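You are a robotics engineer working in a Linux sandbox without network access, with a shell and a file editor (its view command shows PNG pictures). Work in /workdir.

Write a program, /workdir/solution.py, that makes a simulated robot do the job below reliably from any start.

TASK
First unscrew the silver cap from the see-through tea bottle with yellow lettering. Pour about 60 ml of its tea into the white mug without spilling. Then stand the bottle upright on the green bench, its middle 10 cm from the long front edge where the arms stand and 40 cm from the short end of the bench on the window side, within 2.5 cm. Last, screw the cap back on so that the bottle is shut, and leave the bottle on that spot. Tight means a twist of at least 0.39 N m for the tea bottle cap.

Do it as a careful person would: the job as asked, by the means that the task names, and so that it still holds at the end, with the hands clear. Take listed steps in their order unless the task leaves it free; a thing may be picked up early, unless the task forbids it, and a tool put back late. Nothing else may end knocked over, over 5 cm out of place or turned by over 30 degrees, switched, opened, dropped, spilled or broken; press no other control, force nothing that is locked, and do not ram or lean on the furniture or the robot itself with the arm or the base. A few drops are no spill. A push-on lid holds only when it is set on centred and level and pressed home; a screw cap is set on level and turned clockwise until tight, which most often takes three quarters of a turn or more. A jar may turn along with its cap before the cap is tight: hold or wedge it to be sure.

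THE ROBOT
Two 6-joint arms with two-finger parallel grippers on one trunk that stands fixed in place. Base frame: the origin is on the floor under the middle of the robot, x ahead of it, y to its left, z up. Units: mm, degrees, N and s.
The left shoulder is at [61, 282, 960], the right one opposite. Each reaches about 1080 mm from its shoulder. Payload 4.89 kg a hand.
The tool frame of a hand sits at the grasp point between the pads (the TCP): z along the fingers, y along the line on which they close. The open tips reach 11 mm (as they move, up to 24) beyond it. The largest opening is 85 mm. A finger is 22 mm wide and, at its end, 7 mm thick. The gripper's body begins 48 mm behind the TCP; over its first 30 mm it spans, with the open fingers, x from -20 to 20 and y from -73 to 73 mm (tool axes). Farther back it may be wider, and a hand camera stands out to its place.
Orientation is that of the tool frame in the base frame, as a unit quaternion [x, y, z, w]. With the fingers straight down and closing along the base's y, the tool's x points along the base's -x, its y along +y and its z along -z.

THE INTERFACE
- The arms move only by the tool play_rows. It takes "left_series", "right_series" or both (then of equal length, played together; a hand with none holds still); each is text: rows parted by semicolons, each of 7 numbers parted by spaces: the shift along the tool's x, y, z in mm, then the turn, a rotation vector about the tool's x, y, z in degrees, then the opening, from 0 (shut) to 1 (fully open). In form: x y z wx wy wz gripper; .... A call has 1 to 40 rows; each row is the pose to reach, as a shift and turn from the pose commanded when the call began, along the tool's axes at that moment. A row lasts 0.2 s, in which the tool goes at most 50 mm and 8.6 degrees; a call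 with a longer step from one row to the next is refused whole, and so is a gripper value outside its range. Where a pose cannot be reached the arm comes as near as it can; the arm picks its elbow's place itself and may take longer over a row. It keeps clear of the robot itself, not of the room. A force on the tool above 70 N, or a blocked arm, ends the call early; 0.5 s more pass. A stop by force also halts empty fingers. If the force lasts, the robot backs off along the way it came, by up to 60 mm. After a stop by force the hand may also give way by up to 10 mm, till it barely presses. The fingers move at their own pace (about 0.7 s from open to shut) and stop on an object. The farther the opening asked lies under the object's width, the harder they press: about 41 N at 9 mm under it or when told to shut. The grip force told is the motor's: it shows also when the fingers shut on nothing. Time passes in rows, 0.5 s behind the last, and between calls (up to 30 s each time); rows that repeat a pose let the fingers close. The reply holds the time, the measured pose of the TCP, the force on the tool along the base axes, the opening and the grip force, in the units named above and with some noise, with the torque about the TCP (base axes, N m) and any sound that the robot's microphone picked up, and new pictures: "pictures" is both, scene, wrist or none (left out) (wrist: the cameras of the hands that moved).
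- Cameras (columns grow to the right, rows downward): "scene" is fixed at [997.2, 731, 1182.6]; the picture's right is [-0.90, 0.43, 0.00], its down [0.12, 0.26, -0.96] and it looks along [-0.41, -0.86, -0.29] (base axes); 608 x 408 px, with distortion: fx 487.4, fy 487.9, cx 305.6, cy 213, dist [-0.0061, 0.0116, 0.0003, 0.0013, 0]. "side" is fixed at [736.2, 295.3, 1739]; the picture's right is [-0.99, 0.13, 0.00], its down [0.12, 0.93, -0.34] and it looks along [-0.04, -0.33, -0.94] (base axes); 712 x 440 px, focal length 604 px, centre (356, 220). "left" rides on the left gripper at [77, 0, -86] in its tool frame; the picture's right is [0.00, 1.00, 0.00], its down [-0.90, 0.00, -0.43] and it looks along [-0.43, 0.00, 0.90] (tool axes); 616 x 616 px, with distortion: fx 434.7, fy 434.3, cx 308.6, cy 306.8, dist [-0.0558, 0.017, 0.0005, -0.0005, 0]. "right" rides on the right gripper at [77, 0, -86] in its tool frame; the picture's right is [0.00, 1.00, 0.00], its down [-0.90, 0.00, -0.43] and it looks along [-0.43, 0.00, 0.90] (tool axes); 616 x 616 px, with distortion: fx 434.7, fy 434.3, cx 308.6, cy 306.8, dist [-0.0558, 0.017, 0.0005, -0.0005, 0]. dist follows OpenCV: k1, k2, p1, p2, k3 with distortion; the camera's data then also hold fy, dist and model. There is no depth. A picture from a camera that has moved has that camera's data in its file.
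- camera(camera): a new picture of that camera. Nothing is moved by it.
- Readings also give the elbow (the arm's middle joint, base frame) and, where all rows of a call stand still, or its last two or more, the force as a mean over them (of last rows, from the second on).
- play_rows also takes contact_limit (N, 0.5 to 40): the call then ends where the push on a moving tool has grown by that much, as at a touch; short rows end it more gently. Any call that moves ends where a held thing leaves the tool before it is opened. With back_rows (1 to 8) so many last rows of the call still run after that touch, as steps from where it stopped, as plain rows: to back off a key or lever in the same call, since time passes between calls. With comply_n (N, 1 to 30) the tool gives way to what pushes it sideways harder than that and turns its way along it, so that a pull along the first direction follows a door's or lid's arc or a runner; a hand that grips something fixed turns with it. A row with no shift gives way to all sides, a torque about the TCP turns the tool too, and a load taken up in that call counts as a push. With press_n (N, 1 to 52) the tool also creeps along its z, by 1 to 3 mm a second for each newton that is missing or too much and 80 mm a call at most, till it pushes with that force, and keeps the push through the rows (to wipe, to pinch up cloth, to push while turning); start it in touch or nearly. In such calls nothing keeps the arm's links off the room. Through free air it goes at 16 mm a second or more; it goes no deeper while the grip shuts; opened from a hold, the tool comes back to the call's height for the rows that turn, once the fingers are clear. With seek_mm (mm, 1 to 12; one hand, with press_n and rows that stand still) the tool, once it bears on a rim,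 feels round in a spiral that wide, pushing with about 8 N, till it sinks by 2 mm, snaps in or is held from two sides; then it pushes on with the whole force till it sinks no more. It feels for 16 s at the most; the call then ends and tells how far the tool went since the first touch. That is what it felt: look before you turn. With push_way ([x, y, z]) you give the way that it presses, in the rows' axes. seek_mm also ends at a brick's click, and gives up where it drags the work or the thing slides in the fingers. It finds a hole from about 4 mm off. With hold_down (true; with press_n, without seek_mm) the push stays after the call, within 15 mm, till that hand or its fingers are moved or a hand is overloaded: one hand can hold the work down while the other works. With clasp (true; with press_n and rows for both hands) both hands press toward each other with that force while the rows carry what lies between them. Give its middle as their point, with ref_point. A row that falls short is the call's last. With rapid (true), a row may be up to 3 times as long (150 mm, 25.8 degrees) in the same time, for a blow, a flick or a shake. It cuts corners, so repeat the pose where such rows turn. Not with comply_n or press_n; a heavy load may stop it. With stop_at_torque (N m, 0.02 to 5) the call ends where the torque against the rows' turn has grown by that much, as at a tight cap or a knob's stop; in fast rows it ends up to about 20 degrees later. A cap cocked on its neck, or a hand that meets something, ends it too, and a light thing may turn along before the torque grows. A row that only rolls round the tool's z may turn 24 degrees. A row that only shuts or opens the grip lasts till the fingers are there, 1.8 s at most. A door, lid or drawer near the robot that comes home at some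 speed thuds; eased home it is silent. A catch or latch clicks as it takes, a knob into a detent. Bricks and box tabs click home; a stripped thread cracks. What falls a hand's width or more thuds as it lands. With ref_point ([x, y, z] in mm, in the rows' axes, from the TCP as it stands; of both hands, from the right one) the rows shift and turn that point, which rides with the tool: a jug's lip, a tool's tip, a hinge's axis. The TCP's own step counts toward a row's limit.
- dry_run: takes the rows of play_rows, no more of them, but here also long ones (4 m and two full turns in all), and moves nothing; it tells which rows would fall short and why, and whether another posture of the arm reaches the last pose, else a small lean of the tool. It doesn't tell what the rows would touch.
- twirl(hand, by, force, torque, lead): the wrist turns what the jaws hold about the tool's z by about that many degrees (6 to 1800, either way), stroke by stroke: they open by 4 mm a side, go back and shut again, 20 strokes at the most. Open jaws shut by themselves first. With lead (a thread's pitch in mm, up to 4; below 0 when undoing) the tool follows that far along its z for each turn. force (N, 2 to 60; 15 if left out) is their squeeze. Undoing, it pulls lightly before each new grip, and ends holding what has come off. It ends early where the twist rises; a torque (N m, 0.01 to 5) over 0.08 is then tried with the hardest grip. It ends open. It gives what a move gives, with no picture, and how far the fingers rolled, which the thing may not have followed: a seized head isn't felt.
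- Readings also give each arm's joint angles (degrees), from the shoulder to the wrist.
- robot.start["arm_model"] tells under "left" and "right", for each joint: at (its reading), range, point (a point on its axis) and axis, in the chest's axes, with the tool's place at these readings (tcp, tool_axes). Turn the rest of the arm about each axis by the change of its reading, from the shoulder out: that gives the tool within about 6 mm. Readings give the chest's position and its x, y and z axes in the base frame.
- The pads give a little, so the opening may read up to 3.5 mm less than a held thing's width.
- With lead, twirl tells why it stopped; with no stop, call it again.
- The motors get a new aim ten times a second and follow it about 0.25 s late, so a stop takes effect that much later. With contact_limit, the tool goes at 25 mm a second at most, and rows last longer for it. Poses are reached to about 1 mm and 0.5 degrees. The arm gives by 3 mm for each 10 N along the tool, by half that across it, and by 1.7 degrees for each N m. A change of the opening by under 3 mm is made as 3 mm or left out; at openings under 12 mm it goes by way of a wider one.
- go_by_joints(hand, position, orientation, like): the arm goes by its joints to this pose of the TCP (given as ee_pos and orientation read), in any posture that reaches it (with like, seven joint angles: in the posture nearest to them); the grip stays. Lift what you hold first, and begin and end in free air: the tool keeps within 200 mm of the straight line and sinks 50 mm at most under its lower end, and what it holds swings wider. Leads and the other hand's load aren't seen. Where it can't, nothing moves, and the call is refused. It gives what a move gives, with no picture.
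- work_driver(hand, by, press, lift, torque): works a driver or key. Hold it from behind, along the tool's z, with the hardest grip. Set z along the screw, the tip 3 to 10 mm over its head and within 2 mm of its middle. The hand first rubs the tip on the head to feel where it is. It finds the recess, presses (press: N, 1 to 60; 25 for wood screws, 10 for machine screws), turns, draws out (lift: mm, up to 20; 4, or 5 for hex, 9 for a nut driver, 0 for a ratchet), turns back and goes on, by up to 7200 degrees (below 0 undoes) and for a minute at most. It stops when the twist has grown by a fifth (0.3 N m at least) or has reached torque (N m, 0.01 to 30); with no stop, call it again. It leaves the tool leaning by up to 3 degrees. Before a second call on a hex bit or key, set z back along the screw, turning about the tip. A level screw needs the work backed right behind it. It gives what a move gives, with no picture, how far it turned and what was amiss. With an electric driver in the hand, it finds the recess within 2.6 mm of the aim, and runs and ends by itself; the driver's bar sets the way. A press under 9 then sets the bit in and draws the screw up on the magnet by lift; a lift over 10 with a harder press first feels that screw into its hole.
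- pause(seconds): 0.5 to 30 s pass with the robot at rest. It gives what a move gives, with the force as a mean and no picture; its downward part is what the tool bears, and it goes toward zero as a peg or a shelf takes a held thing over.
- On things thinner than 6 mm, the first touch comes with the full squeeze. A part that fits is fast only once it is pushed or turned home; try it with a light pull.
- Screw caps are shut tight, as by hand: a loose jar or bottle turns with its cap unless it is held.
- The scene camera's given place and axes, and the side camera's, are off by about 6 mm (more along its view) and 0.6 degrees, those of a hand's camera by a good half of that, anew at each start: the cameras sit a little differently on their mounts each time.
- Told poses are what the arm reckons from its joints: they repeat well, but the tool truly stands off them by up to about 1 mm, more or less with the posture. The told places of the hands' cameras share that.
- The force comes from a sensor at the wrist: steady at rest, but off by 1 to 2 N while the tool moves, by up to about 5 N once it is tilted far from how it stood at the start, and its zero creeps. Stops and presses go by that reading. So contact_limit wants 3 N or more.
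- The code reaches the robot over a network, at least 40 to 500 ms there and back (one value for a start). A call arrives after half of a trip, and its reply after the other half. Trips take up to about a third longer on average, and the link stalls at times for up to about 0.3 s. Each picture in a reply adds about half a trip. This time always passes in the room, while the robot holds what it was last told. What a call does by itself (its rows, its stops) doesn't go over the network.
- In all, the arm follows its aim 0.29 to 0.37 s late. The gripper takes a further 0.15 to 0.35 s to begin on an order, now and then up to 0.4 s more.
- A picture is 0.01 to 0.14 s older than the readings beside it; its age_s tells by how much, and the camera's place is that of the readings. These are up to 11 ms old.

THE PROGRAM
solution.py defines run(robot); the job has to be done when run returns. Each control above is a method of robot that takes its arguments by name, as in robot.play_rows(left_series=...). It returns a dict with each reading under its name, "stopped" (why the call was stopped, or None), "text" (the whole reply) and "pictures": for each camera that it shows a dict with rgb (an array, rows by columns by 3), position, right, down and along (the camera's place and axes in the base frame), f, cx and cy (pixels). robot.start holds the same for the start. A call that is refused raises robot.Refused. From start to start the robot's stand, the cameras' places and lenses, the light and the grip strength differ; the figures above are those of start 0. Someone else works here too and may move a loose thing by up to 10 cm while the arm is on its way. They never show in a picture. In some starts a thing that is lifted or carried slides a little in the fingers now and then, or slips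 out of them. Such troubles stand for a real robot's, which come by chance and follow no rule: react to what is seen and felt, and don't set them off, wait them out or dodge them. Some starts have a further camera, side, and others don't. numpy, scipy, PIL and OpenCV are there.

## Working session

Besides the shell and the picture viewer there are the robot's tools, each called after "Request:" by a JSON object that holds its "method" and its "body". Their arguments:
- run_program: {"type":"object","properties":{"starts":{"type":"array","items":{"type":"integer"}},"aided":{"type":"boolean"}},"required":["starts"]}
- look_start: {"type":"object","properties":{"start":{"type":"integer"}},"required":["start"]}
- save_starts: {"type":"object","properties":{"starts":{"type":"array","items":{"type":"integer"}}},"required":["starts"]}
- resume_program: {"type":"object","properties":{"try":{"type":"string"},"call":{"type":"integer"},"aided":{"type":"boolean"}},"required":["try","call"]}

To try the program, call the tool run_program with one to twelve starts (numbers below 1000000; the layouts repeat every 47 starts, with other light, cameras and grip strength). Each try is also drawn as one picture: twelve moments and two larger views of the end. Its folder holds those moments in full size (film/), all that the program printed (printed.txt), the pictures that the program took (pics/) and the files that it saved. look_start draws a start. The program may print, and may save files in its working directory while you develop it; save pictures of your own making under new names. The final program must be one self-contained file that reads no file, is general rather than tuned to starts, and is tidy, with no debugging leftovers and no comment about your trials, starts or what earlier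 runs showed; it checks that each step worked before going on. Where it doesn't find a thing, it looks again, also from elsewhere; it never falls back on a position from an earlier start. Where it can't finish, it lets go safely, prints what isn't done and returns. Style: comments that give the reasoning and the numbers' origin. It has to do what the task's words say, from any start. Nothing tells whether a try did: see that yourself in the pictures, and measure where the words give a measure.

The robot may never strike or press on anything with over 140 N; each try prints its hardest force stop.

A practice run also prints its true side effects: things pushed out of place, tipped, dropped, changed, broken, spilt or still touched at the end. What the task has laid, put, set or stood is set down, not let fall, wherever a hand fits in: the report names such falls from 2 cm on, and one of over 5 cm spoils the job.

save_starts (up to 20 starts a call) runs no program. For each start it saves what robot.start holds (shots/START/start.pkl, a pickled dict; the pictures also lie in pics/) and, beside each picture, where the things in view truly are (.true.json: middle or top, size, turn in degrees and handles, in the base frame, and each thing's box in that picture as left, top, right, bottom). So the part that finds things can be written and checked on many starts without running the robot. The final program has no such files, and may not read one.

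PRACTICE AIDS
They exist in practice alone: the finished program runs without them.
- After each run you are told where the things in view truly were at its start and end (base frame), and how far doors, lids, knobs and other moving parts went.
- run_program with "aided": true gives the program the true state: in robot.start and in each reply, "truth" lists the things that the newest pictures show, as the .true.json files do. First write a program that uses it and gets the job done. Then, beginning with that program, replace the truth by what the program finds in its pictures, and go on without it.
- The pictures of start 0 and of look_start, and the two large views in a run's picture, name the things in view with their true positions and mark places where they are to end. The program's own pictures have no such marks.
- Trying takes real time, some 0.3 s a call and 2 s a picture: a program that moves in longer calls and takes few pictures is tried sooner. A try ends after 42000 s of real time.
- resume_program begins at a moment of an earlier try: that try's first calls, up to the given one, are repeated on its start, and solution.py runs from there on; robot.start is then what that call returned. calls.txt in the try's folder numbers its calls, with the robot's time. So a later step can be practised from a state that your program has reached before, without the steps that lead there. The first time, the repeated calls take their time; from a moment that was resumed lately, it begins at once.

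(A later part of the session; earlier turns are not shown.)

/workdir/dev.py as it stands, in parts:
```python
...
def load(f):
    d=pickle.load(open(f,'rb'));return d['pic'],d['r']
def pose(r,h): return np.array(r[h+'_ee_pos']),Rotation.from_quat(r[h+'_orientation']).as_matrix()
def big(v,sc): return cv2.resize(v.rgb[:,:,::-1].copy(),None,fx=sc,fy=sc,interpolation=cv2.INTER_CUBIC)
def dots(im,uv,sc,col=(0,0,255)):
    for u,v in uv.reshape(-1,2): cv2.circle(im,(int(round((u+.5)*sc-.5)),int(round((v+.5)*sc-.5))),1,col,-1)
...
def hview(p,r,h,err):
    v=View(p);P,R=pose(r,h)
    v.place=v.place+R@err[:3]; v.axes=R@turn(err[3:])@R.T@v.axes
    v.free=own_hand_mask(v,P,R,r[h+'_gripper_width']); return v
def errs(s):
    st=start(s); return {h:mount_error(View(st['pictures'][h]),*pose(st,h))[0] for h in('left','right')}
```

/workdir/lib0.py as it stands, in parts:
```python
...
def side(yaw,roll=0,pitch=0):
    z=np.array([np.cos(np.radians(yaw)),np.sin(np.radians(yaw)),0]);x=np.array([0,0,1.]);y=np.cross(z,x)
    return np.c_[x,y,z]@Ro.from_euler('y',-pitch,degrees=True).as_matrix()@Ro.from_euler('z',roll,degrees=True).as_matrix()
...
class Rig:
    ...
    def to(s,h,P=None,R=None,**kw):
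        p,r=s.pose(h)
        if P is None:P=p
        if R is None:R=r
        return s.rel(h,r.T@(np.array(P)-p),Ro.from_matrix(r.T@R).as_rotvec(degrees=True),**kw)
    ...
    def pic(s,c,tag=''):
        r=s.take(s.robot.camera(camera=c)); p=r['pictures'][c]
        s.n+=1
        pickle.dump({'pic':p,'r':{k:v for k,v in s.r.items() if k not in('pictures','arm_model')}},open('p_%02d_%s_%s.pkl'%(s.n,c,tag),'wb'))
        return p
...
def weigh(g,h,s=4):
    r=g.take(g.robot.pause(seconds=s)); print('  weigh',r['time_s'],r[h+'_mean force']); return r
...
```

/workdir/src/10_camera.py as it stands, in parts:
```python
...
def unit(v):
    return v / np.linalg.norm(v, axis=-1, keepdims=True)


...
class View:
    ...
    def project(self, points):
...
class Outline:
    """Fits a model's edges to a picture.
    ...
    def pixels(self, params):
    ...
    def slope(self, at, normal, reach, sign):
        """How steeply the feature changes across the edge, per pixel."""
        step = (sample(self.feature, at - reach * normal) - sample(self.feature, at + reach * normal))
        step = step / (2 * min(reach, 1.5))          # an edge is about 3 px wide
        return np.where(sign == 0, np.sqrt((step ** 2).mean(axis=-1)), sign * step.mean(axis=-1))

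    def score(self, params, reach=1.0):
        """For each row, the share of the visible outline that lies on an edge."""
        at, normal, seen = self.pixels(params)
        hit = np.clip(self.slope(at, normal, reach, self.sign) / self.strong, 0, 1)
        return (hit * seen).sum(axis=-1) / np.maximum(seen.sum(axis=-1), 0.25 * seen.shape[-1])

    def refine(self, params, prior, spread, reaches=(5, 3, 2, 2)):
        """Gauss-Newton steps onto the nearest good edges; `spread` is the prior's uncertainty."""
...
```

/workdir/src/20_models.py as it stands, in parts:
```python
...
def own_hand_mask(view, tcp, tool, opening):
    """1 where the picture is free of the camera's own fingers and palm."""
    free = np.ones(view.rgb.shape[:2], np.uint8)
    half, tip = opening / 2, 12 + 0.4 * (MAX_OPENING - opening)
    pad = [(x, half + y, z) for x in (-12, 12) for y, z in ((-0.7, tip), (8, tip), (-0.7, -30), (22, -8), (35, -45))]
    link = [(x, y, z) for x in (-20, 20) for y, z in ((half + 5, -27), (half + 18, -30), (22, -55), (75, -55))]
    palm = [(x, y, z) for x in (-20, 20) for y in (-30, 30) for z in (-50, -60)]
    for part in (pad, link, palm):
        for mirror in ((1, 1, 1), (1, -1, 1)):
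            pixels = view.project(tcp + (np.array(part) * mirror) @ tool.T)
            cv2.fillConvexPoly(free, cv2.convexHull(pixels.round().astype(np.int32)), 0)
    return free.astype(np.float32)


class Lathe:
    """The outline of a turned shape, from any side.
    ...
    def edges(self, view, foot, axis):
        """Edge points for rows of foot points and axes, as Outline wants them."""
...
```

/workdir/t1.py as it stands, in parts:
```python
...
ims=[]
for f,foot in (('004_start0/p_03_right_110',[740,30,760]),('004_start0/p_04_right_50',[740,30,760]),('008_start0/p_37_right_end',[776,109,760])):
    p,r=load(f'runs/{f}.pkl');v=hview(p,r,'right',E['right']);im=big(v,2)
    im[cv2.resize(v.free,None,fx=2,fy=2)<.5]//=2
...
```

View /workdir/v/a.png

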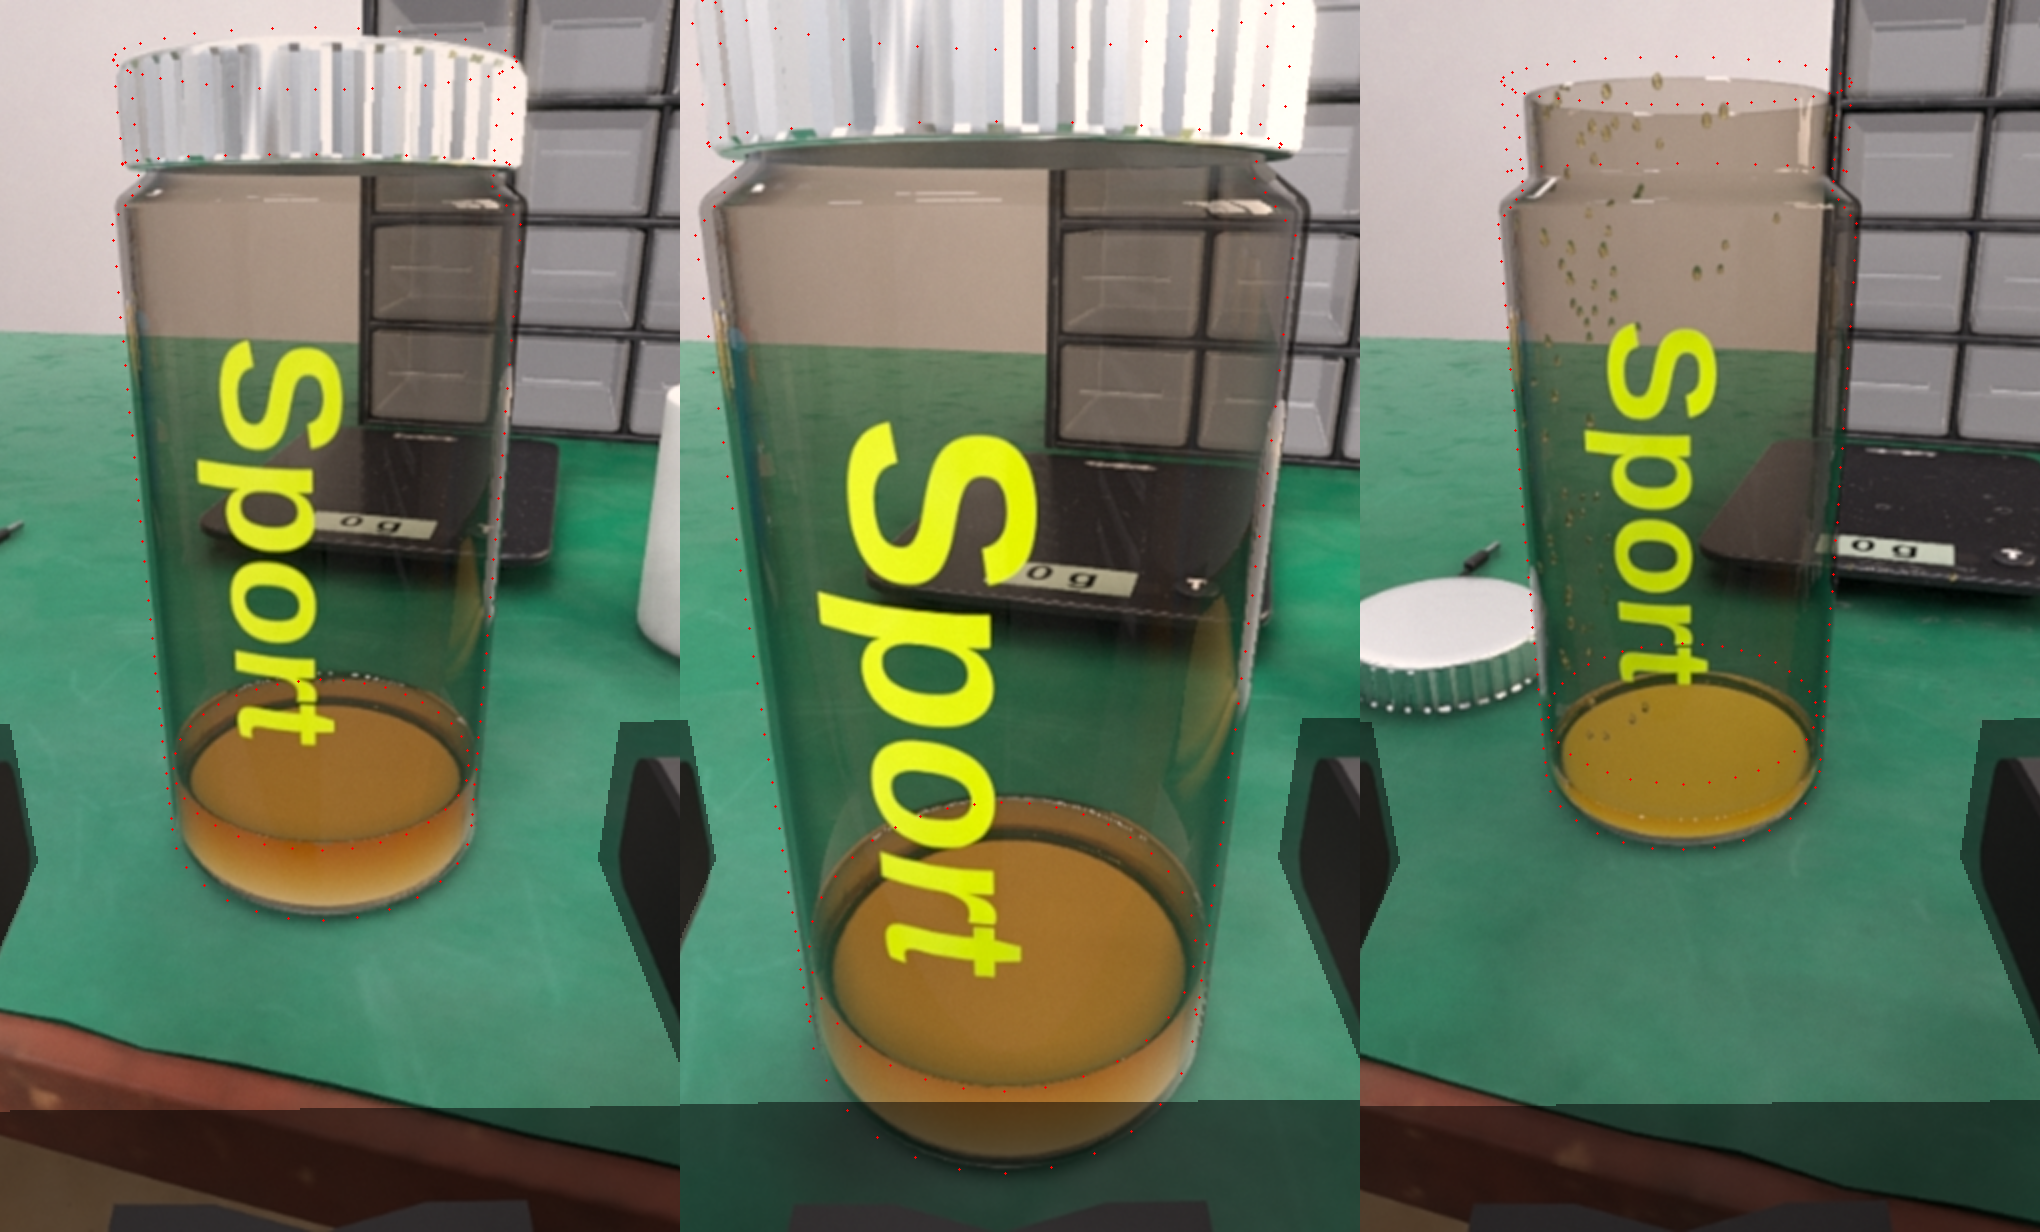

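```bash
cd /workdir; sed -i 's/palm = \[(x, y, z) for x in (-20, 20) for y in (-30, 30) for z in (-50, -60)\]/palm = [(x, y, z) for x in (-20, 14) for y in (-30, 30) for z in (-55, -60)]/' src/20_models.py; cat > t2.py <<'EOF'
from dev import *
E=errs(0)
def fitdim(v,foot,make,d0,spread,sign=None):
    L0=make(d0)
    def model(X):
        o=[make(x[1:]).edges(v,(np.array(foot,float)+x[0]*np.cross(UP,unit(v.axes[:,2]*[1,1,0])))[None],UP) for x in X]
        return tuple(np.concatenate([a[i] for a in o]) for i in range(4))
    o=Outline(v,model,L0.sign); x=o.refine(np.r_[0,d0],np.r_[0,d0],np.r_[2,spread],(5,4,3,2,2)); return x,o.score(x)
for f,foot in (('004_start0/p_02_right_200',[740,30,760]),('004_start0/p_03_right_110',[740,30,760]),('004_start0/p_04_right_50',[740,30,760]),('004_start0/p_05_right_in',[740,30,760]),('005_start0/p_03_right_open',[740,30,760]),('008_start0/p_37_right_end',[776,109,760])):
    p,r=load(f'runs/{f}.pkl');v=hview(p,r,'right',E['right']);print(f)
    print(' body',*fitdim(v,foot,lambda d:Lathe([((d[0],25),(d[0],148),40,-1)]),[42.],[3]))
    print(' shoulder',*fitdim(v,foot,lambda d:Lathe([((40.5,d[0]),(36.5,d[0]+4),10,-1)]),[155.],[3]))
    print(' neck',*fitdim(v,foot,lambda d:Lathe([((d[0],163),(d[0],178),10,-1)]),[35.5],[3]))
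    print(' rim',*fitdim(v,foot,lambda d:Lathe([],[(d[0],d[1],(-90,90),30,0)]),[35.,180],[1,3]))
    print(' cap',*fitdim(v,foot,lambda d:Lathe([((d[0],166),(d[0],180),10,0)],[(d[0],d[1],(-70,70),30,0),(d[0],d[2],(-70,70),30,0)]),[39.,181,164],[1,3,3]))
    print(' foot',*fitdim(v,foot,lambda d:Lathe([],[(d[0],d[1],(-75,75),30,0)]),[39.5,1],[3,3]))
    print(' tea near',*fitdim(v,foot,lambda d:Lathe([],[(d[0],d[1],(-75,75),30,1)]),[40,20 if 'end' not in f else 7],[3,3]))
EOF
python3 t2.py
cat > e7.py <<'EOF'
def run(robot):
    g=Rig(robot); g.grip={'left':1,'right':0}
    g.to('right',[560,-250,1000],side(15),step=20)
    g.to('right',[560,-250,1000],side(15,-75),turn=4)
    g.to('right',[560,-250,1000],side(15,-125),turn=2); weigh(g,'right',6)
    g.to('right',[560,-250,1000],side(15),turn=6)
    g.pic('right')
EOF
cat lib0.py e7.py > solution.py
```

```text
004_start0/p_02_right_200
 body [-1.14 41.95] [0.79]
 shoulder [ -0.69 155.3 ] [0.76]
 neck [ 1.64 34.79] [0.73]
 rim [ -1.37  34.73 181.71] [0.73]
 cap [ -1.2   40.03 180.47 162.92] [0.93]
 foot [-1.21 38.09 -1.66] [1.]
 tea near [-0.95 37.32 20.73] [0.99]
004_start0/p_03_right_110
 body [-0.3  41.33] [0.89]
 shoulder [ -1.05 155.43] [0.83]
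 neck [ 0.29 34.98] [0.78]
 rim [  0.44  35.07 180.  ] [0.58]
 cap [ -1.38  40.13 180.55 162.75] [0.85]
 foot [-0.88 38.97 -1.07] [1.]
 tea near [-0.96 39.03 22.25] [0.63]
004_start0/p_04_right_50
 body [-0.52 41.54] [0.98]
 shoulder [ -0.17 154.61] [0.6]
 neck [ 0.34 35.86] [0.48]
 rim [  0.27  35.   178.4 ] [0.29]
 cap [ -0.43  39.18 181.   163.8 ] [0.33]
 foot [-1.15 40.3   1.7 ] [0.98]
 tea near [-1.32 39.53 21.54] [0.54]
004_start0/p_05_right_in
 body [-0.43 41.86] [0.89]
 shoulder [ -0.16 155.06] [0.51]
 neck [-0.4  35.07] [0.24]
 rim [  0.  35. 180.] [0.]
 cap [  0.02  38.52 181.   164.12] [0.46]
 foot [ 0.  39.5  1. ] [0.]
 tea near [ 0. 40. 20.] [0.05]
005_start0/p_03_right_open
 body [-0.68 41.8 ] [0.89]
 shoulder [ -0.42 154.73] [0.47]
 neck [-0.13 35.28] [0.49]
 rim [  0.  35. 180.] [0.]
 cap [  0.29  39.03 181.   163.9 ] [0.18]
 foot [ 0.  39.5  1. ] [0.]
 tea near [-0.04 39.9  19.99] [0.05]
008_start0/p_37_right_end
 body [-0.65 42.1 ] [0.83]
 shoulder [ -0.8  155.25] [0.68]
 neck [-0.72 35.07] [1.]
 rim [ -0.4   34.15 179.3 ] [0.94]
 cap [  0.85  38.67 181.76 162.5 ] [0.34]
 foot [-0.68 40.46  2.64] [1.]
 tea near [ 1.26 39.76  6.92] [0.48]
```

Request:
{"method": "resume_program", "body": {"try": "007_start0", "call": 110}}

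```text
start 0: the program ran to its end; ended at 236 s after 6 calls; force stops 0; side effects: spilled 106 ml or g; bottle is still touched; something was spilt; picture: runs/010_start0/film.png
truly, at the start (base frame, mm): tea bottle middle [740.0, 30.0, 850.0], turned -90.0 degrees; mug middle [890.0, -118.0, 807.0], turned -90.0 degrees; right bench end top [780.0, 90.0, 760.0], turned -90.0 degrees; tea bottle cap middle [740.0, 30.0, 933.0], turned -90.0 degrees; power bank middle [705.0, 320.0, 771.0], turned -98.0 degrees; microfibre cloth middle [779.0, -178.0, 763.0], its own corners [[720.0, -115.0, 765.0], [719.0, -231.0, 765.0], [834.0, -240.0, 763.0], [836.0, -123.0, 763.0]], 100% lying open; used blue glove middle [817.0, 420.0, 813.0]; earphone middle [743.0, 412.0, 767.0], turned -85.0 degrees
truly, at the end (base frame, mm): tea bottle middle [557.0, -250.0, 980.0], turned -86.0 degrees; mug middle [890.0, -118.0, 807.0], turned -90.0 degrees; right bench end top [780.0, 90.0, 760.0], turned -90.0 degrees; tea bottle cap middle [820.0, 216.0, 769.0], turned -120.0 degrees; earphone jack middle [916.0, 250.0, 763.0], turned -90.0 degrees; earphone cord middle [811.0, 312.0, 761.0]; used blue glove middle [817.0, 420.0, 813.0]; power bank middle [705.0, 320.0, 771.0], turned -98.0 degrees; teal scrap pail middle [814.0, 424.0, 813.0], turned -90.0 degrees; microfibre cloth middle [779.0, -178.0, 763.0], its own corners [[720.0, -115.0, 765.0], [719.0, -231.0, 765.0], [834.0, -240.0, 763.0], [836.0, -123.0, 763.0]], 100% lying open; earphone middle [743.0, 412.0, 767.0], turned -85.0 degrees; parts scale tare button middle [934.0, 5.0, 779.0], slid to -0.0 (shut 0.0, open 2.0); parts scale middle [1020.0, 60.0, 769.0], turned -90.0 degrees
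truly, parts that move: parts scale tare button slides from 0 (shut) to 2 (open) mm: -0 at the start, -0 to -0 on the way, -0 at the end
  weigh 231.2 [-3.66, 1.27, 3.03]
```

Request:
{"method": "resume_program", "body": {"try": "008_start0", "call": 184}}

```text
start 0: the program ran to its end; ended at 341 s after 6 calls; force stops 0; side effects: spilled 42 ml or g; spilled 9 ml, which were soaked up; bottle is still touched; something was spilt; picture: runs/011_start0/film.png
truly, at the start (base frame, mm): tea bottle middle [740.0, 30.0, 850.0], turned -90.0 degrees; mug middle [890.0, -118.0, 807.0], turned -90.0 degrees; right bench end top [780.0, 90.0, 760.0], turned -90.0 degrees; tea bottle cap middle [740.0, 30.0, 933.0], turned -90.0 degrees; power bank middle [705.0, 320.0, 771.0], turned -98.0 degrees; microfibre cloth middle [779.0, -178.0, 763.0], its own corners [[720.0, -115.0, 765.0], [719.0, -231.0, 765.0], [834.0, -240.0, 763.0], [836.0, -123.0, 763.0]], 100% lying open; used blue glove middle [817.0, 420.0, 813.0]; earphone middle [743.0, 412.0, 767.0], turned -85.0 degrees
truly, at the end (base frame, mm): tea bottle middle [556.0, -251.0, 975.0], turned -86.0 degrees; mug middle [890.0, -118.0, 807.0], turned -90.0 degrees; right bench end top [780.0, 90.0, 760.0], turned -90.0 degrees; parts scale tare button middle [934.0, 5.0, 779.0], slid to -0.0 (shut 0.0, open 2.0); microfibre cloth middle [779.0, -178.0, 763.0], its own corners [[720.0, -115.0, 765.0], [719.0, -231.0, 765.0], [834.0, -240.0, 763.0], [836.0, -123.0, 763.0]], 100% lying open; parts scale middle [1020.0, 60.0, 769.0], turned -90.0 degrees; tea bottle cap middle [820.0, 216.0, 769.0], turned -120.0 degrees; parts scoop middle [1010.0, -200.0, 776.0], turned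 0.0 degrees; earphone jack middle [916.0, 250.0, 763.0], turned -90.0 degrees; earphone cord middle [811.0, 312.0, 761.0]; power bank middle [705.0, 320.0, 771.0], turned -98.0 degrees
truly, parts that move: parts scale tare button slides from 0 (shut) to 2 (open) mm: -0 at the start, -0 to -0 on the way, -0 at the end; second right parts cabinet drawer slides from 0 (shut) to 125 (open) mm: 0 at the start, 0 to 0 on the way, 0 at the end; third right parts cabinet drawer slides from 0 (shut) to 125 (open) mm: 0 at the start, 0 to 0 on the way, 0 at the end; top right parts cabinet drawer slides from 0 (shut) to 125 (open) mm: 0 at the start, 0 to 0 on the way, 0 at the end; second third parts cabinet drawer slides from 0 (shut) to 125 (open) mm: 0 at the start, 0 to 0 on the way, 0 at the end; third third parts cabinet drawer slides from 0 (shut) to 125 (open) mm: 0 at the start, 0 to 0 on the way, 0 at the end; top third parts cabinet drawer slides from 0 (shut) to 125 (open) mm: 0 at the start, 0 to 0 on the way, 0 at the end; bottom right parts cabinet drawer slides from 0 (shut) to 125 (open) mm: 0 at the start, 0 to 0 on the way, 0 at the end
  weigh 335.7 [-3.43, 1.61, 3.06]
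```

```bash
cd /workdir; cat > t3.py <<'EOF'
from dev import *
E=errs(0)
def fitdim(v,foot,make,d0,spread,feat=None):
    L0=make(d0)
    def model(X):
        o=[make(x[3:]).edges(v,x[None,:3],UP) for x in X]
        return tuple(np.concatenate([a[i] for a in o]) for i in range(4))
    o=Outline(v,model,L0.sign,feat); x=o.refine(np.r_[foot,d0],np.r_[foot,d0],spread,(5,4,3,2,2)); return x,o.score(x)
p,r=load('runs/008_start0/p_02_left_m.pkl');v=hview(p,r,'left',E['left'])
mk=lambda d:Lathe([((d[0],8),(d[0],90),12,1)],[(d[0],d[1],(110,250),24,1),(d[2],d[1],(0,350),36,-1),(d[3],2,(-60,60),14,1)])
x,q=fitdim(v,[890,-99,760],mk,[39,94.,35,37],[3,3,.01,2,2,2,2]);print(x,q);foot=x[:3]
im0=big(v,4);dots(im0,v.project(mk(x[3:]).edges(v,foot[None],UP)[0]),4)
for f in ('004_start0/p_02_right_200','004_start0/p_01_right_far'):
    p,r=load(f'runs/{f}.pkl');v=hview(p,r,'right',E['right']);print(fitdim(v,[890,-99,760],mk,[39,94.,35,37],[3,3,.01,2,2,2,2]))
ims=[im0[560:1280,760:1600]]
for f in sorted(glob.glob('runs/008_start0/p_*left*.pkl')):
    p,r=load(f);v=hview(p,r,'left',E['left'])
    feat=(v.log[...,0]+v.log[...,1])/2-v.log[...,2]
    hs=np.arange(0,40,.25);L=Lathe([],[(35,0,(130,230),30,1)])
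    o=Outline(v,lambda X:L.edges(v,foot+X*UP,UP),L.sign,feat)
    at,n,seen=o.pixels(hs[:,None]);s=np.median(o.slope(at,n,1.2,L.sign),axis=1)
    print(f[-15:],r['time_s'],round(np.degrees(np.arccos(pose(r,'right')[1][2,0])),1),hs[s.argmax()],round(s.max(),3))
im=big(v,4);dots(im,at[s.argmax()],4);ims.append(im[560:1280,760:1600])
cv2.imwrite('v/a.png',cv2.resize(np.hstack(ims),None,fx=.8,fy=.8,interpolation=cv2.INTER_AREA))
EOF
python3 t3.py
```

```text
[ 891.51 -103.39  760.     40.18   94.78   35.91   38.01] [0.84]
(array([ 888.63, -101.3 ,  760.  ,   39.53,   94.77,   36.58,   37.94]), array([0.71]))
(array([ 888.83, -100.82,  760.  ,   40.11,   94.53,   35.57,   37.58]), array([0.77]))
p_02_left_m.pkl 217.0 0.2 0.75 0.003
_03_left_72.pkl 223.1 71.9 0.75 0.003
_05_left_80.pkl 227.8 80.2 0.5 0.004
_06_left_83.pkl 230.0 82.9 0.0 0.004
_07_left_84.pkl 231.5 83.9 0.25 0.004
_08_left_84.pkl 235.3 83.9 1.75 0.002
_09_left_84.pkl 239.1 83.9 0.75 0.003
_10_left_85.pkl 240.7 85.0 2.0 0.004
_11_left_85.pkl 244.4 85.0 1.0 0.003
_12_left_85.pkl 248.3 85.0 0.25 0.003
_13_left_86.pkl 249.6 86.1 0.0 0.003
_14_left_86.pkl 253.4 86.1 14.5 0.002
_15_left_86.pkl 257.2 86.1 4.0 0.047
_18_left_87.pkl 258.9 87.2 0.0 0.019
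_19_left_87.pkl 262.7 87.2 1.0 0.007
_20_left_87.pkl 266.5 87.2 7.25 0.126
_21_left_88.pkl 267.8 87.8 7.75 0.126
_22_left_88.pkl 271.7 87.8 8.75 0.131
_23_left_88.pkl 275.4 87.8 8.75 0.133
_24_left_89.pkl 277.0 88.8 9.5 0.136
_25_left_89.pkl 280.8 88.8 11.75 0.14
_26_left_89.pkl 284.6 88.8 14.25 0.127
_27_left_90.pkl 286.1 90.1 15.25 0.121
_28_left_90.pkl 289.9 90.1 18.25 0.13
_29_left_90.pkl 293.7 90.1 19.0 0.132
_32_left_91.pkl 295.4 91.0 18.25 0.136
_33_left_91.pkl 299.2 91.0 21.5 0.142
_34_left_91.pkl 303.0 91.0 22.0 0.144
_35_left_72.pkl 310.0 72.0 19.5 0.055
36_left_end.pkl 315.3 0.4 19.25 0.056
```

View /workdir/v/a.png

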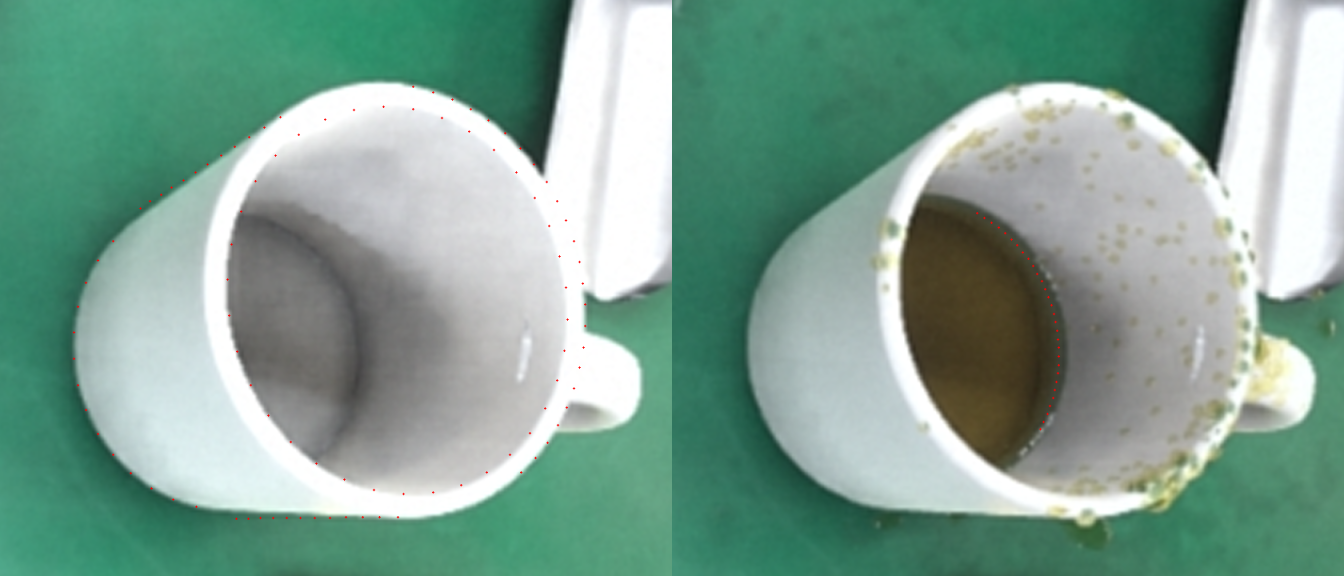

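```bash
cd /workdir && ls -la . src runs && cat src/00_head.py src/10_camera.py src/20_models.py
```

```text
.:
total 124
drwxr-xr-x  8 agent agent 4096 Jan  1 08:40 .
drwxr-xr-x 22 root  root  4096 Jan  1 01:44 ..
-rw-r--r--  1 agent agent  539 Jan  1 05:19 crop.py
-rw-r--r--  1 agent agent 1303 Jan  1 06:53 dev.py
-rw-r--r--  1 agent agent 1521 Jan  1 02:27 e1.py
-rw-r--r--  1 agent agent  801 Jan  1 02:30 e2.py
-rw-r--r--  1 agent agent 1953 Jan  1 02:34 e3.py
-rw-r--r--  1 agent agent  701 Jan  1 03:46 e4.py
-rw-r--r--  1 agent agent 1968 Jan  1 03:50 e5.py
-rw-r--r--  1 agent agent  548 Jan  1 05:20 e6.py
-rw-r--r--  1 agent agent  311 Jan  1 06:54 e7.py
-rw-r--r--  1 agent agent 2033 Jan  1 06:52 fcal.py
-rw-r--r--  1 agent agent  640 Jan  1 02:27 k2.py
-rw-r--r--  1 agent agent  624 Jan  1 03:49 k3.py
-rw-r--r--  1 agent agent 1753 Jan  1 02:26 kin.py
-rw-r--r--  1 agent agent 3013 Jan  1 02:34 lib0.py
-rw-r--r--  1 agent agent  609 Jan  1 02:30 mm.py
-rw-r--r--  1 agent agent  591 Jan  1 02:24 mont.py
drwxr-xr-x  2 agent agent 4096 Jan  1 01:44 pics
drwxr-xr-x 10 agent agent 4096 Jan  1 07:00 runs
drwxr-xr-x 62 agent agent 4096 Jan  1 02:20 shots
-rw-r--r--  1 agent agent 3324 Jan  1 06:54 solution.py
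drwxr-xr-x  2 agent agent 4096 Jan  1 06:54 src
drwxr-xr-x  3 agent agent 4096 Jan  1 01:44 start0
-rw-r--r--  1 agent agent  695 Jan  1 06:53 t1.py
-rw-r--r--  1 agent agent 1528 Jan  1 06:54 t2.py
-rw-r--r--  1 agent agent 1591 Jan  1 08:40 t3.py
-rw-r--r--  1 agent agent  596 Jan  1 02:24 tab.py
drwxr-xr-x  2 agent agent 4096 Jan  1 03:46 v
-rw-r--r--  1 agent agent  935 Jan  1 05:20 vis.py
-rw-r--r--  1 agent agent  881 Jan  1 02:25 zoom.py

runs:
total 40
drwxr-xr-x 10 agent agent 4096 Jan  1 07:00 .
drwxr-xr-x  8 agent agent 4096 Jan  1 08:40 ..
drwxr-xr-x  4 agent agent 4096 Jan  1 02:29 004_start0
drwxr-xr-x  4 agent agent 4096 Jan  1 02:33 005_start0
drwxr-xr-x  4 agent agent 4096 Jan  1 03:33 006_start0
drwxr-xr-x  4 agent agent 4096 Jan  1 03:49 007_start0
drwxr-xr-x  4 agent agent 4096 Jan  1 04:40 008_start0
drwxr-xr-x  4 agent agent 4096 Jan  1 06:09 009_start0
drwxr-xr-x  4 agent agent 4096 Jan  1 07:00 010_start0
drwxr-xr-x  4 agent agent 4096 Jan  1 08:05 011_start0

src:
total 28
drwxr-xr-x 2 agent agent 4096 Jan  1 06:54 .
drwxr-xr-x 8 agent agent 4096 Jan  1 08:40 ..
-rw-r--r-- 1 agent agent  185 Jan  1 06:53 00_head.py
-rw-r--r-- 1 agent agent 6830 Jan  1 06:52 10_camera.py
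-rw-r--r-- 1 agent agent 4766 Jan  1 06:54 20_models.py
import itertools

import cv2
import numpy as np
from scipy.optimize import least_squares
from scipy.spatial.transform import Rotation

UP = np.array([0.0, 0.0, 1.0])
MAX_OPENING = 85.0
# ---------------------------------------------------------------- cameras and outline fitting

def unit(v):
    return v / np.linalg.norm(v, axis=-1, keepdims=True)


def turn(rotvec_deg):
    return Rotation.from_rotvec(rotvec_deg, degrees=True).as_matrix()


class View:
    """One picture with its camera. `axes` holds right, down and along as columns."""

    def __init__(self, picture):
        self.rgb = np.asarray(picture["rgb"])
        self.place = np.array(picture["position"], float)
        self.axes = np.column_stack([picture[k] for k in ("right", "down", "along")])
        self.f = np.array([picture["f"], picture.get("fy", picture["f"])], float)
        self.centre = np.array([picture["cx"], picture["cy"]], float)
        self.dist = np.array(picture.get("dist", np.zeros(5)), float)
        self.free = np.ones(self.rgb.shape[:2], np.float32)      # 0 where the own hand is in the way
        self.smooth = cv2.GaussianBlur(self.rgb.astype(np.float32), (0, 0), 0.8)
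        # On a log scale an edge has the same strength in dim and in bright light.
        self.log = np.log(self.smooth + 20.0)
        self.grey = self.log.mean(axis=2)

    def project(self, points):
        local = (points - self.place) @ self.axes
        depth = np.maximum(local[..., 2], 1.0)
        x, y = np.clip(local[..., 0] / depth, -2, 2), np.clip(local[..., 1] / depth, -2, 2)
        k1, k2, p1, p2, k3 = self.dist
        r2 = x * x + y * y
        k = 1 + r2 * (k1 + r2 * (k2 + r2 * k3))
        bent = np.stack([x * k + 2 * p1 * x * y + p2 * (r2 + 2 * x * x),
                         y * k + p1 * (r2 + 2 * y * y) + 2 * p2 * x * y], axis=-1)
        return bent * self.f + self.centre

    def sees(self, points):
        return sample(self.free, self.project(points), cv2.BORDER_CONSTANT) > 0.99


def sample(image, pixels, border=cv2.BORDER_REPLICATE):
    """The image's values at any array of (column, row) positions."""
    flat = pixels.reshape(-1, 2).astype(np.float32)
    count = len(flat)
    flat = np.vstack([flat, np.zeros((-count % 1024, 2), np.float32)])    # remap wants a grid
    values = cv2.remap(image, flat.reshape(-1, 1024, 2), None, cv2.INTER_LINEAR, borderMode=border)
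    return values.reshape((-1,) + image.shape[2:])[:count].reshape(pixels.shape[:-1] + image.shape[2:])


class Outline:
    """Fits a model's edges to a picture.

    model(params) takes rows of parameters and gives, for each row, the edge points, their
    tangents and a direction out of the thing (all in 3D), and which points count. `sign` tells
    for each point whether the feature is higher (1) or lower (-1) inside, or may be either (0).
    """

    def __init__(self, view, model, sign, feature=None, strong=0.04):
        self.view, self.model, self.sign, self.strong = view, model, np.asarray(sign), strong
        feature = view.log if feature is None else feature
        self.feature = feature.reshape(feature.shape[:2] + (-1,))

    def pixels(self, params):
        points, tangents, outward, counts = self.model(np.atleast_2d(params))
        at = self.view.project(points)
        along = self.view.project(points + 0.5 * tangents) - at
        normal = unit(np.stack([along[..., 1], -along[..., 0]], axis=-1) + 1e-9)
        side = np.sum((self.view.project(points + 0.5 * outward) - at) * normal, axis=-1)
        seen = counts & (sample(self.view.free, at, cv2.BORDER_CONSTANT) > 0.99)
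        return at, normal * np.where(side < 0, -1, 1)[..., None], seen

    def slope(self, at, normal, reach, sign):
        """How steeply the feature changes across the edge, per pixel."""
        step = (sample(self.feature, at - reach * normal) - sample(self.feature, at + reach * normal))
        step = step / (2 * min(reach, 1.5))          # an edge is about 3 px wide
        return np.where(sign == 0, np.sqrt((step ** 2).mean(axis=-1)), sign * step.mean(axis=-1))

    def score(self, params, reach=1.0):
        """For each row, the share of the visible outline that lies on an edge."""
        at, normal, seen = self.pixels(params)
        hit = np.clip(self.slope(at, normal, reach, self.sign) / self.strong, 0, 1)
        return (hit * seen).sum(axis=-1) / np.maximum(seen.sum(axis=-1), 0.25 * seen.shape[-1])

    def refine(self, params, prior, spread, reaches=(5, 3, 2, 2)):
        """Gauss-Newton steps onto the nearest good edges; `spread` is the prior's uncertainty."""
        params, spread = np.array(params, float), np.asarray(spread, float)
        for reach in reaches:
            nudged = np.vstack([params, params + 0.01 * np.eye(len(params))])
            at, normal, seen = self.pixels(nudged)
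            jacobian = np.sum((at[1:] - at[0]) * normal[0], axis=-1).T / 0.01
            offsets = np.arange(-reach, reach + 0.01, 0.25)
            line = at[0][:, None] + offsets[:, None] * normal[0][:, None]
            slope = self.slope(line, normal[0][:, None], 0.75, self.sign[:, None])
            peak = np.zeros(slope.shape, bool)
            peak[:, 1:-1] = (slope[:, 1:-1] >= slope[:, :-2]) & (slope[:, 1:-1] >= slope[:, 2:])
            merit = peak * np.sqrt(np.maximum(slope, 0)) * np.exp(-0.5 * (offsets / reach) ** 2)
            best = merit.argmax(axis=1)
            miss = offsets[best]
            rows = np.arange(len(best))
            trust = seen[0] * (merit[rows, best] > 0) * np.clip(slope[rows, best] / self.strong, 0, 1)
            change = np.zeros(len(params))
            for _ in range(6):                       # reweighting drops points on foreign edges
                weight = trust / (1 + ((miss - jacobian @ change) / (0.3 * reach)) ** 2)
                change = np.linalg.solve((jacobian.T * weight) @ jacobian + np.diag(spread ** -2.0),
                                         (jacobian.T * weight) @ miss + (prior - params) / spread ** 2)
            params += change
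        return params

    def search(self, prior, spread, candidates, reach=2.5, keep=6):
        """Refines the best few of the candidates; gives the winner and its score."""
        prior, candidates = np.asarray(prior, float), np.asarray(candidates, float)
        scores = np.concatenate([self.score(candidates[i:i + 400], reach)
                                 for i in range(0, len(candidates), 400)])
        reaches = (2 * reach, reach, 2, 2)
        fits = np.array([self.refine(c, prior, spread, reaches)
                         for c in candidates[np.argsort(-scores)[:keep]]])
        scores = self.score(fits)
        return fits[scores.argmax()], float(scores.max())


def grid(centre, *ranges):
    """All combinations of offsets from `centre`; a range is (half width, step) or None."""
    axes = [[0.0] if r is None else np.arange(-r[0], r[0] + 1e-6, r[1]) for r in ranges]
    return np.asarray(centre, float) + np.array(list(itertools.product(*axes)))
# ---------------------------------------------------------------- what the things look like

def finger_edges():
    """The sharp edges of the two open finger pads in the tool frame, as measured in pictures."""
    edges = [((-11, 42.5, -20), (-11, 42.5, 4), (-1, 0, 0), -1, 14),     # dark pad, far edge
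             ((-6, 42.5, 10.2), (6, 42.5, 10.2), (0, 0, 1), -1, 8),      # dark pad, tip
             ((11, 43.75, -24), (11, 43.75, 5), (0, -1, 0), 1, 12),      # light strip, inner edge
             ((11, 49, -24), (11, 49, -10), (0, 1, 0), 1, 6),            # light strip, outer edge
             ((11, 44.5, 6.9), (11, 48.2, 6.9), (0, 0, 1), 0, 5),        # light strip, tip
             ((7.7, 44.5, -27.8), (7.7, 48.2, -27.8), (-1, 0, 0), 1, 6)]  # light strip, heel
    rows = []
    for start, end, outward, sign, count in edges:
        for mirror in np.array([[1, 1, 1], [1, -1, 1]]):
            rows += [[*(p * mirror), *(unit(np.subtract(end, start)) * mirror), *(outward * mirror), sign]
                     for p in np.linspace(start, end, count)]
    rows = np.array(rows)
    return rows[:, :3], rows[:, 3:6], rows[:, 6:9], rows[:, 9]


def mount_error(view, tcp, tool):
    """How far the told place of a hand camera is off, from where its own open fingers show.

    The told place is off by some 3 mm, but the jaws pass the bottle with only 1 mm a side.
    Gives a shift and a turn in the tool's axes, and the score of the fit.
    """
    points, tangents, outward, sign = finger_edges()
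    camera = (view.place - tcp) @ tool

    def model(params):
        moved = (points - camera - params[:, None, :3]) @ turn(params[:, 3:]) + camera
        return tcp + moved @ tool.T, tangents @ tool.T, outward @ tool.T, True

    candidates = grid(np.zeros(6), (10, 1), (7, 1), (14, 2), None, None, None)
    return Outline(view, model, sign).search(np.zeros(6), [3, 2.5, 4.5, 0.35, 0.35, 0.35], candidates,
                                             reach=4, keep=12)


def own_hand_mask(view, tcp, tool, opening):
    """1 where the picture is free of the camera's own fingers and palm."""
    free = np.ones(view.rgb.shape[:2], np.uint8)
    half, tip = opening / 2, 12 + 0.4 * (MAX_OPENING - opening)
    pad = [(x, half + y, z) for x in (-12, 12) for y, z in ((-0.7, tip), (8, tip), (-0.7, -30), (22, -8), (35, -45))]
    link = [(x, y, z) for x in (-20, 20) for y, z in ((half + 5, -27), (half + 18, -30), (22, -55), (75, -55))]
    palm = [(x, y, z) for x in (-20, 14) for y in (-30, 30) for z in (-55, -60)]
    for part in (pad, link, palm):
        for mirror in ((1, 1, 1), (1, -1, 1)):
            pixels = view.project(tcp + (np.array(part) * mirror) @ tool.T)
            cv2.fillConvexPoly(free, cv2.convexHull(pixels.round().astype(np.int32)), 0)
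    return free.astype(np.float32)


class Lathe:
    """The outline of a turned shape, from any side.

    `walls` are (radius, height) pairs joined by a surface whose two outlines show; `rings` are
    circular edges, with the span of their angle counted from the side that faces the camera.
    """

    def __init__(self, walls=(), rings=()):
        rows = []
        for (r0, h0), (r1, h1), count, sign in walls:
            lean = (r0 - r1) / (h1 - h0)
            rows += [(r, h, lean, side, sign) for side in (-1, 1)
                     for r, h in np.linspace((r0, h0), (r1, h1), count)]
        self.wall_count = len(rows)
        for r, h, (first, last), count, sign in rings:
            rows += [(r, h, 0, angle, sign) for angle in np.radians(np.linspace(first, last, count))]
        self.radius, self.height, self.lean, self.angle, self.sign = np.array(rows, float).T

    def edges(self, view, foot, axis):
        """Edge points for rows of foot points and axes, as Outline wants them."""
        foot, axis = np.broadcast_arrays(foot[:, None], np.atleast_2d(axis)[:, None])
        sight = view.place - foot
        above = np.sum(sight * axis, axis=-1)
        level = sight - above[..., None] * axis
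        front = unit(level)
        # A wall's outline lies where the line of sight grazes it.
        graze = (self.radius - self.lean * (above - self.height)) / np.linalg.norm(level, axis=-1)
        wall = np.arange(len(self.radius)) < self.wall_count
        angle = np.where(wall, self.angle * np.arccos(np.clip(graze, -1, 1)), self.angle)[..., None]
        radial = np.cos(angle) * front + np.sin(angle) * np.cross(axis, front)
        points = foot + self.height[:, None] * axis + self.radius[:, None] * radial
        outward = radial + self.lean[:, None] * axis
        tangents = np.where(wall[:, None], unit(np.cross(outward, view.place - points)), np.cross(axis, radial))
        return points, tangents, outward, ~wall | (np.abs(graze) < 0.97)
```

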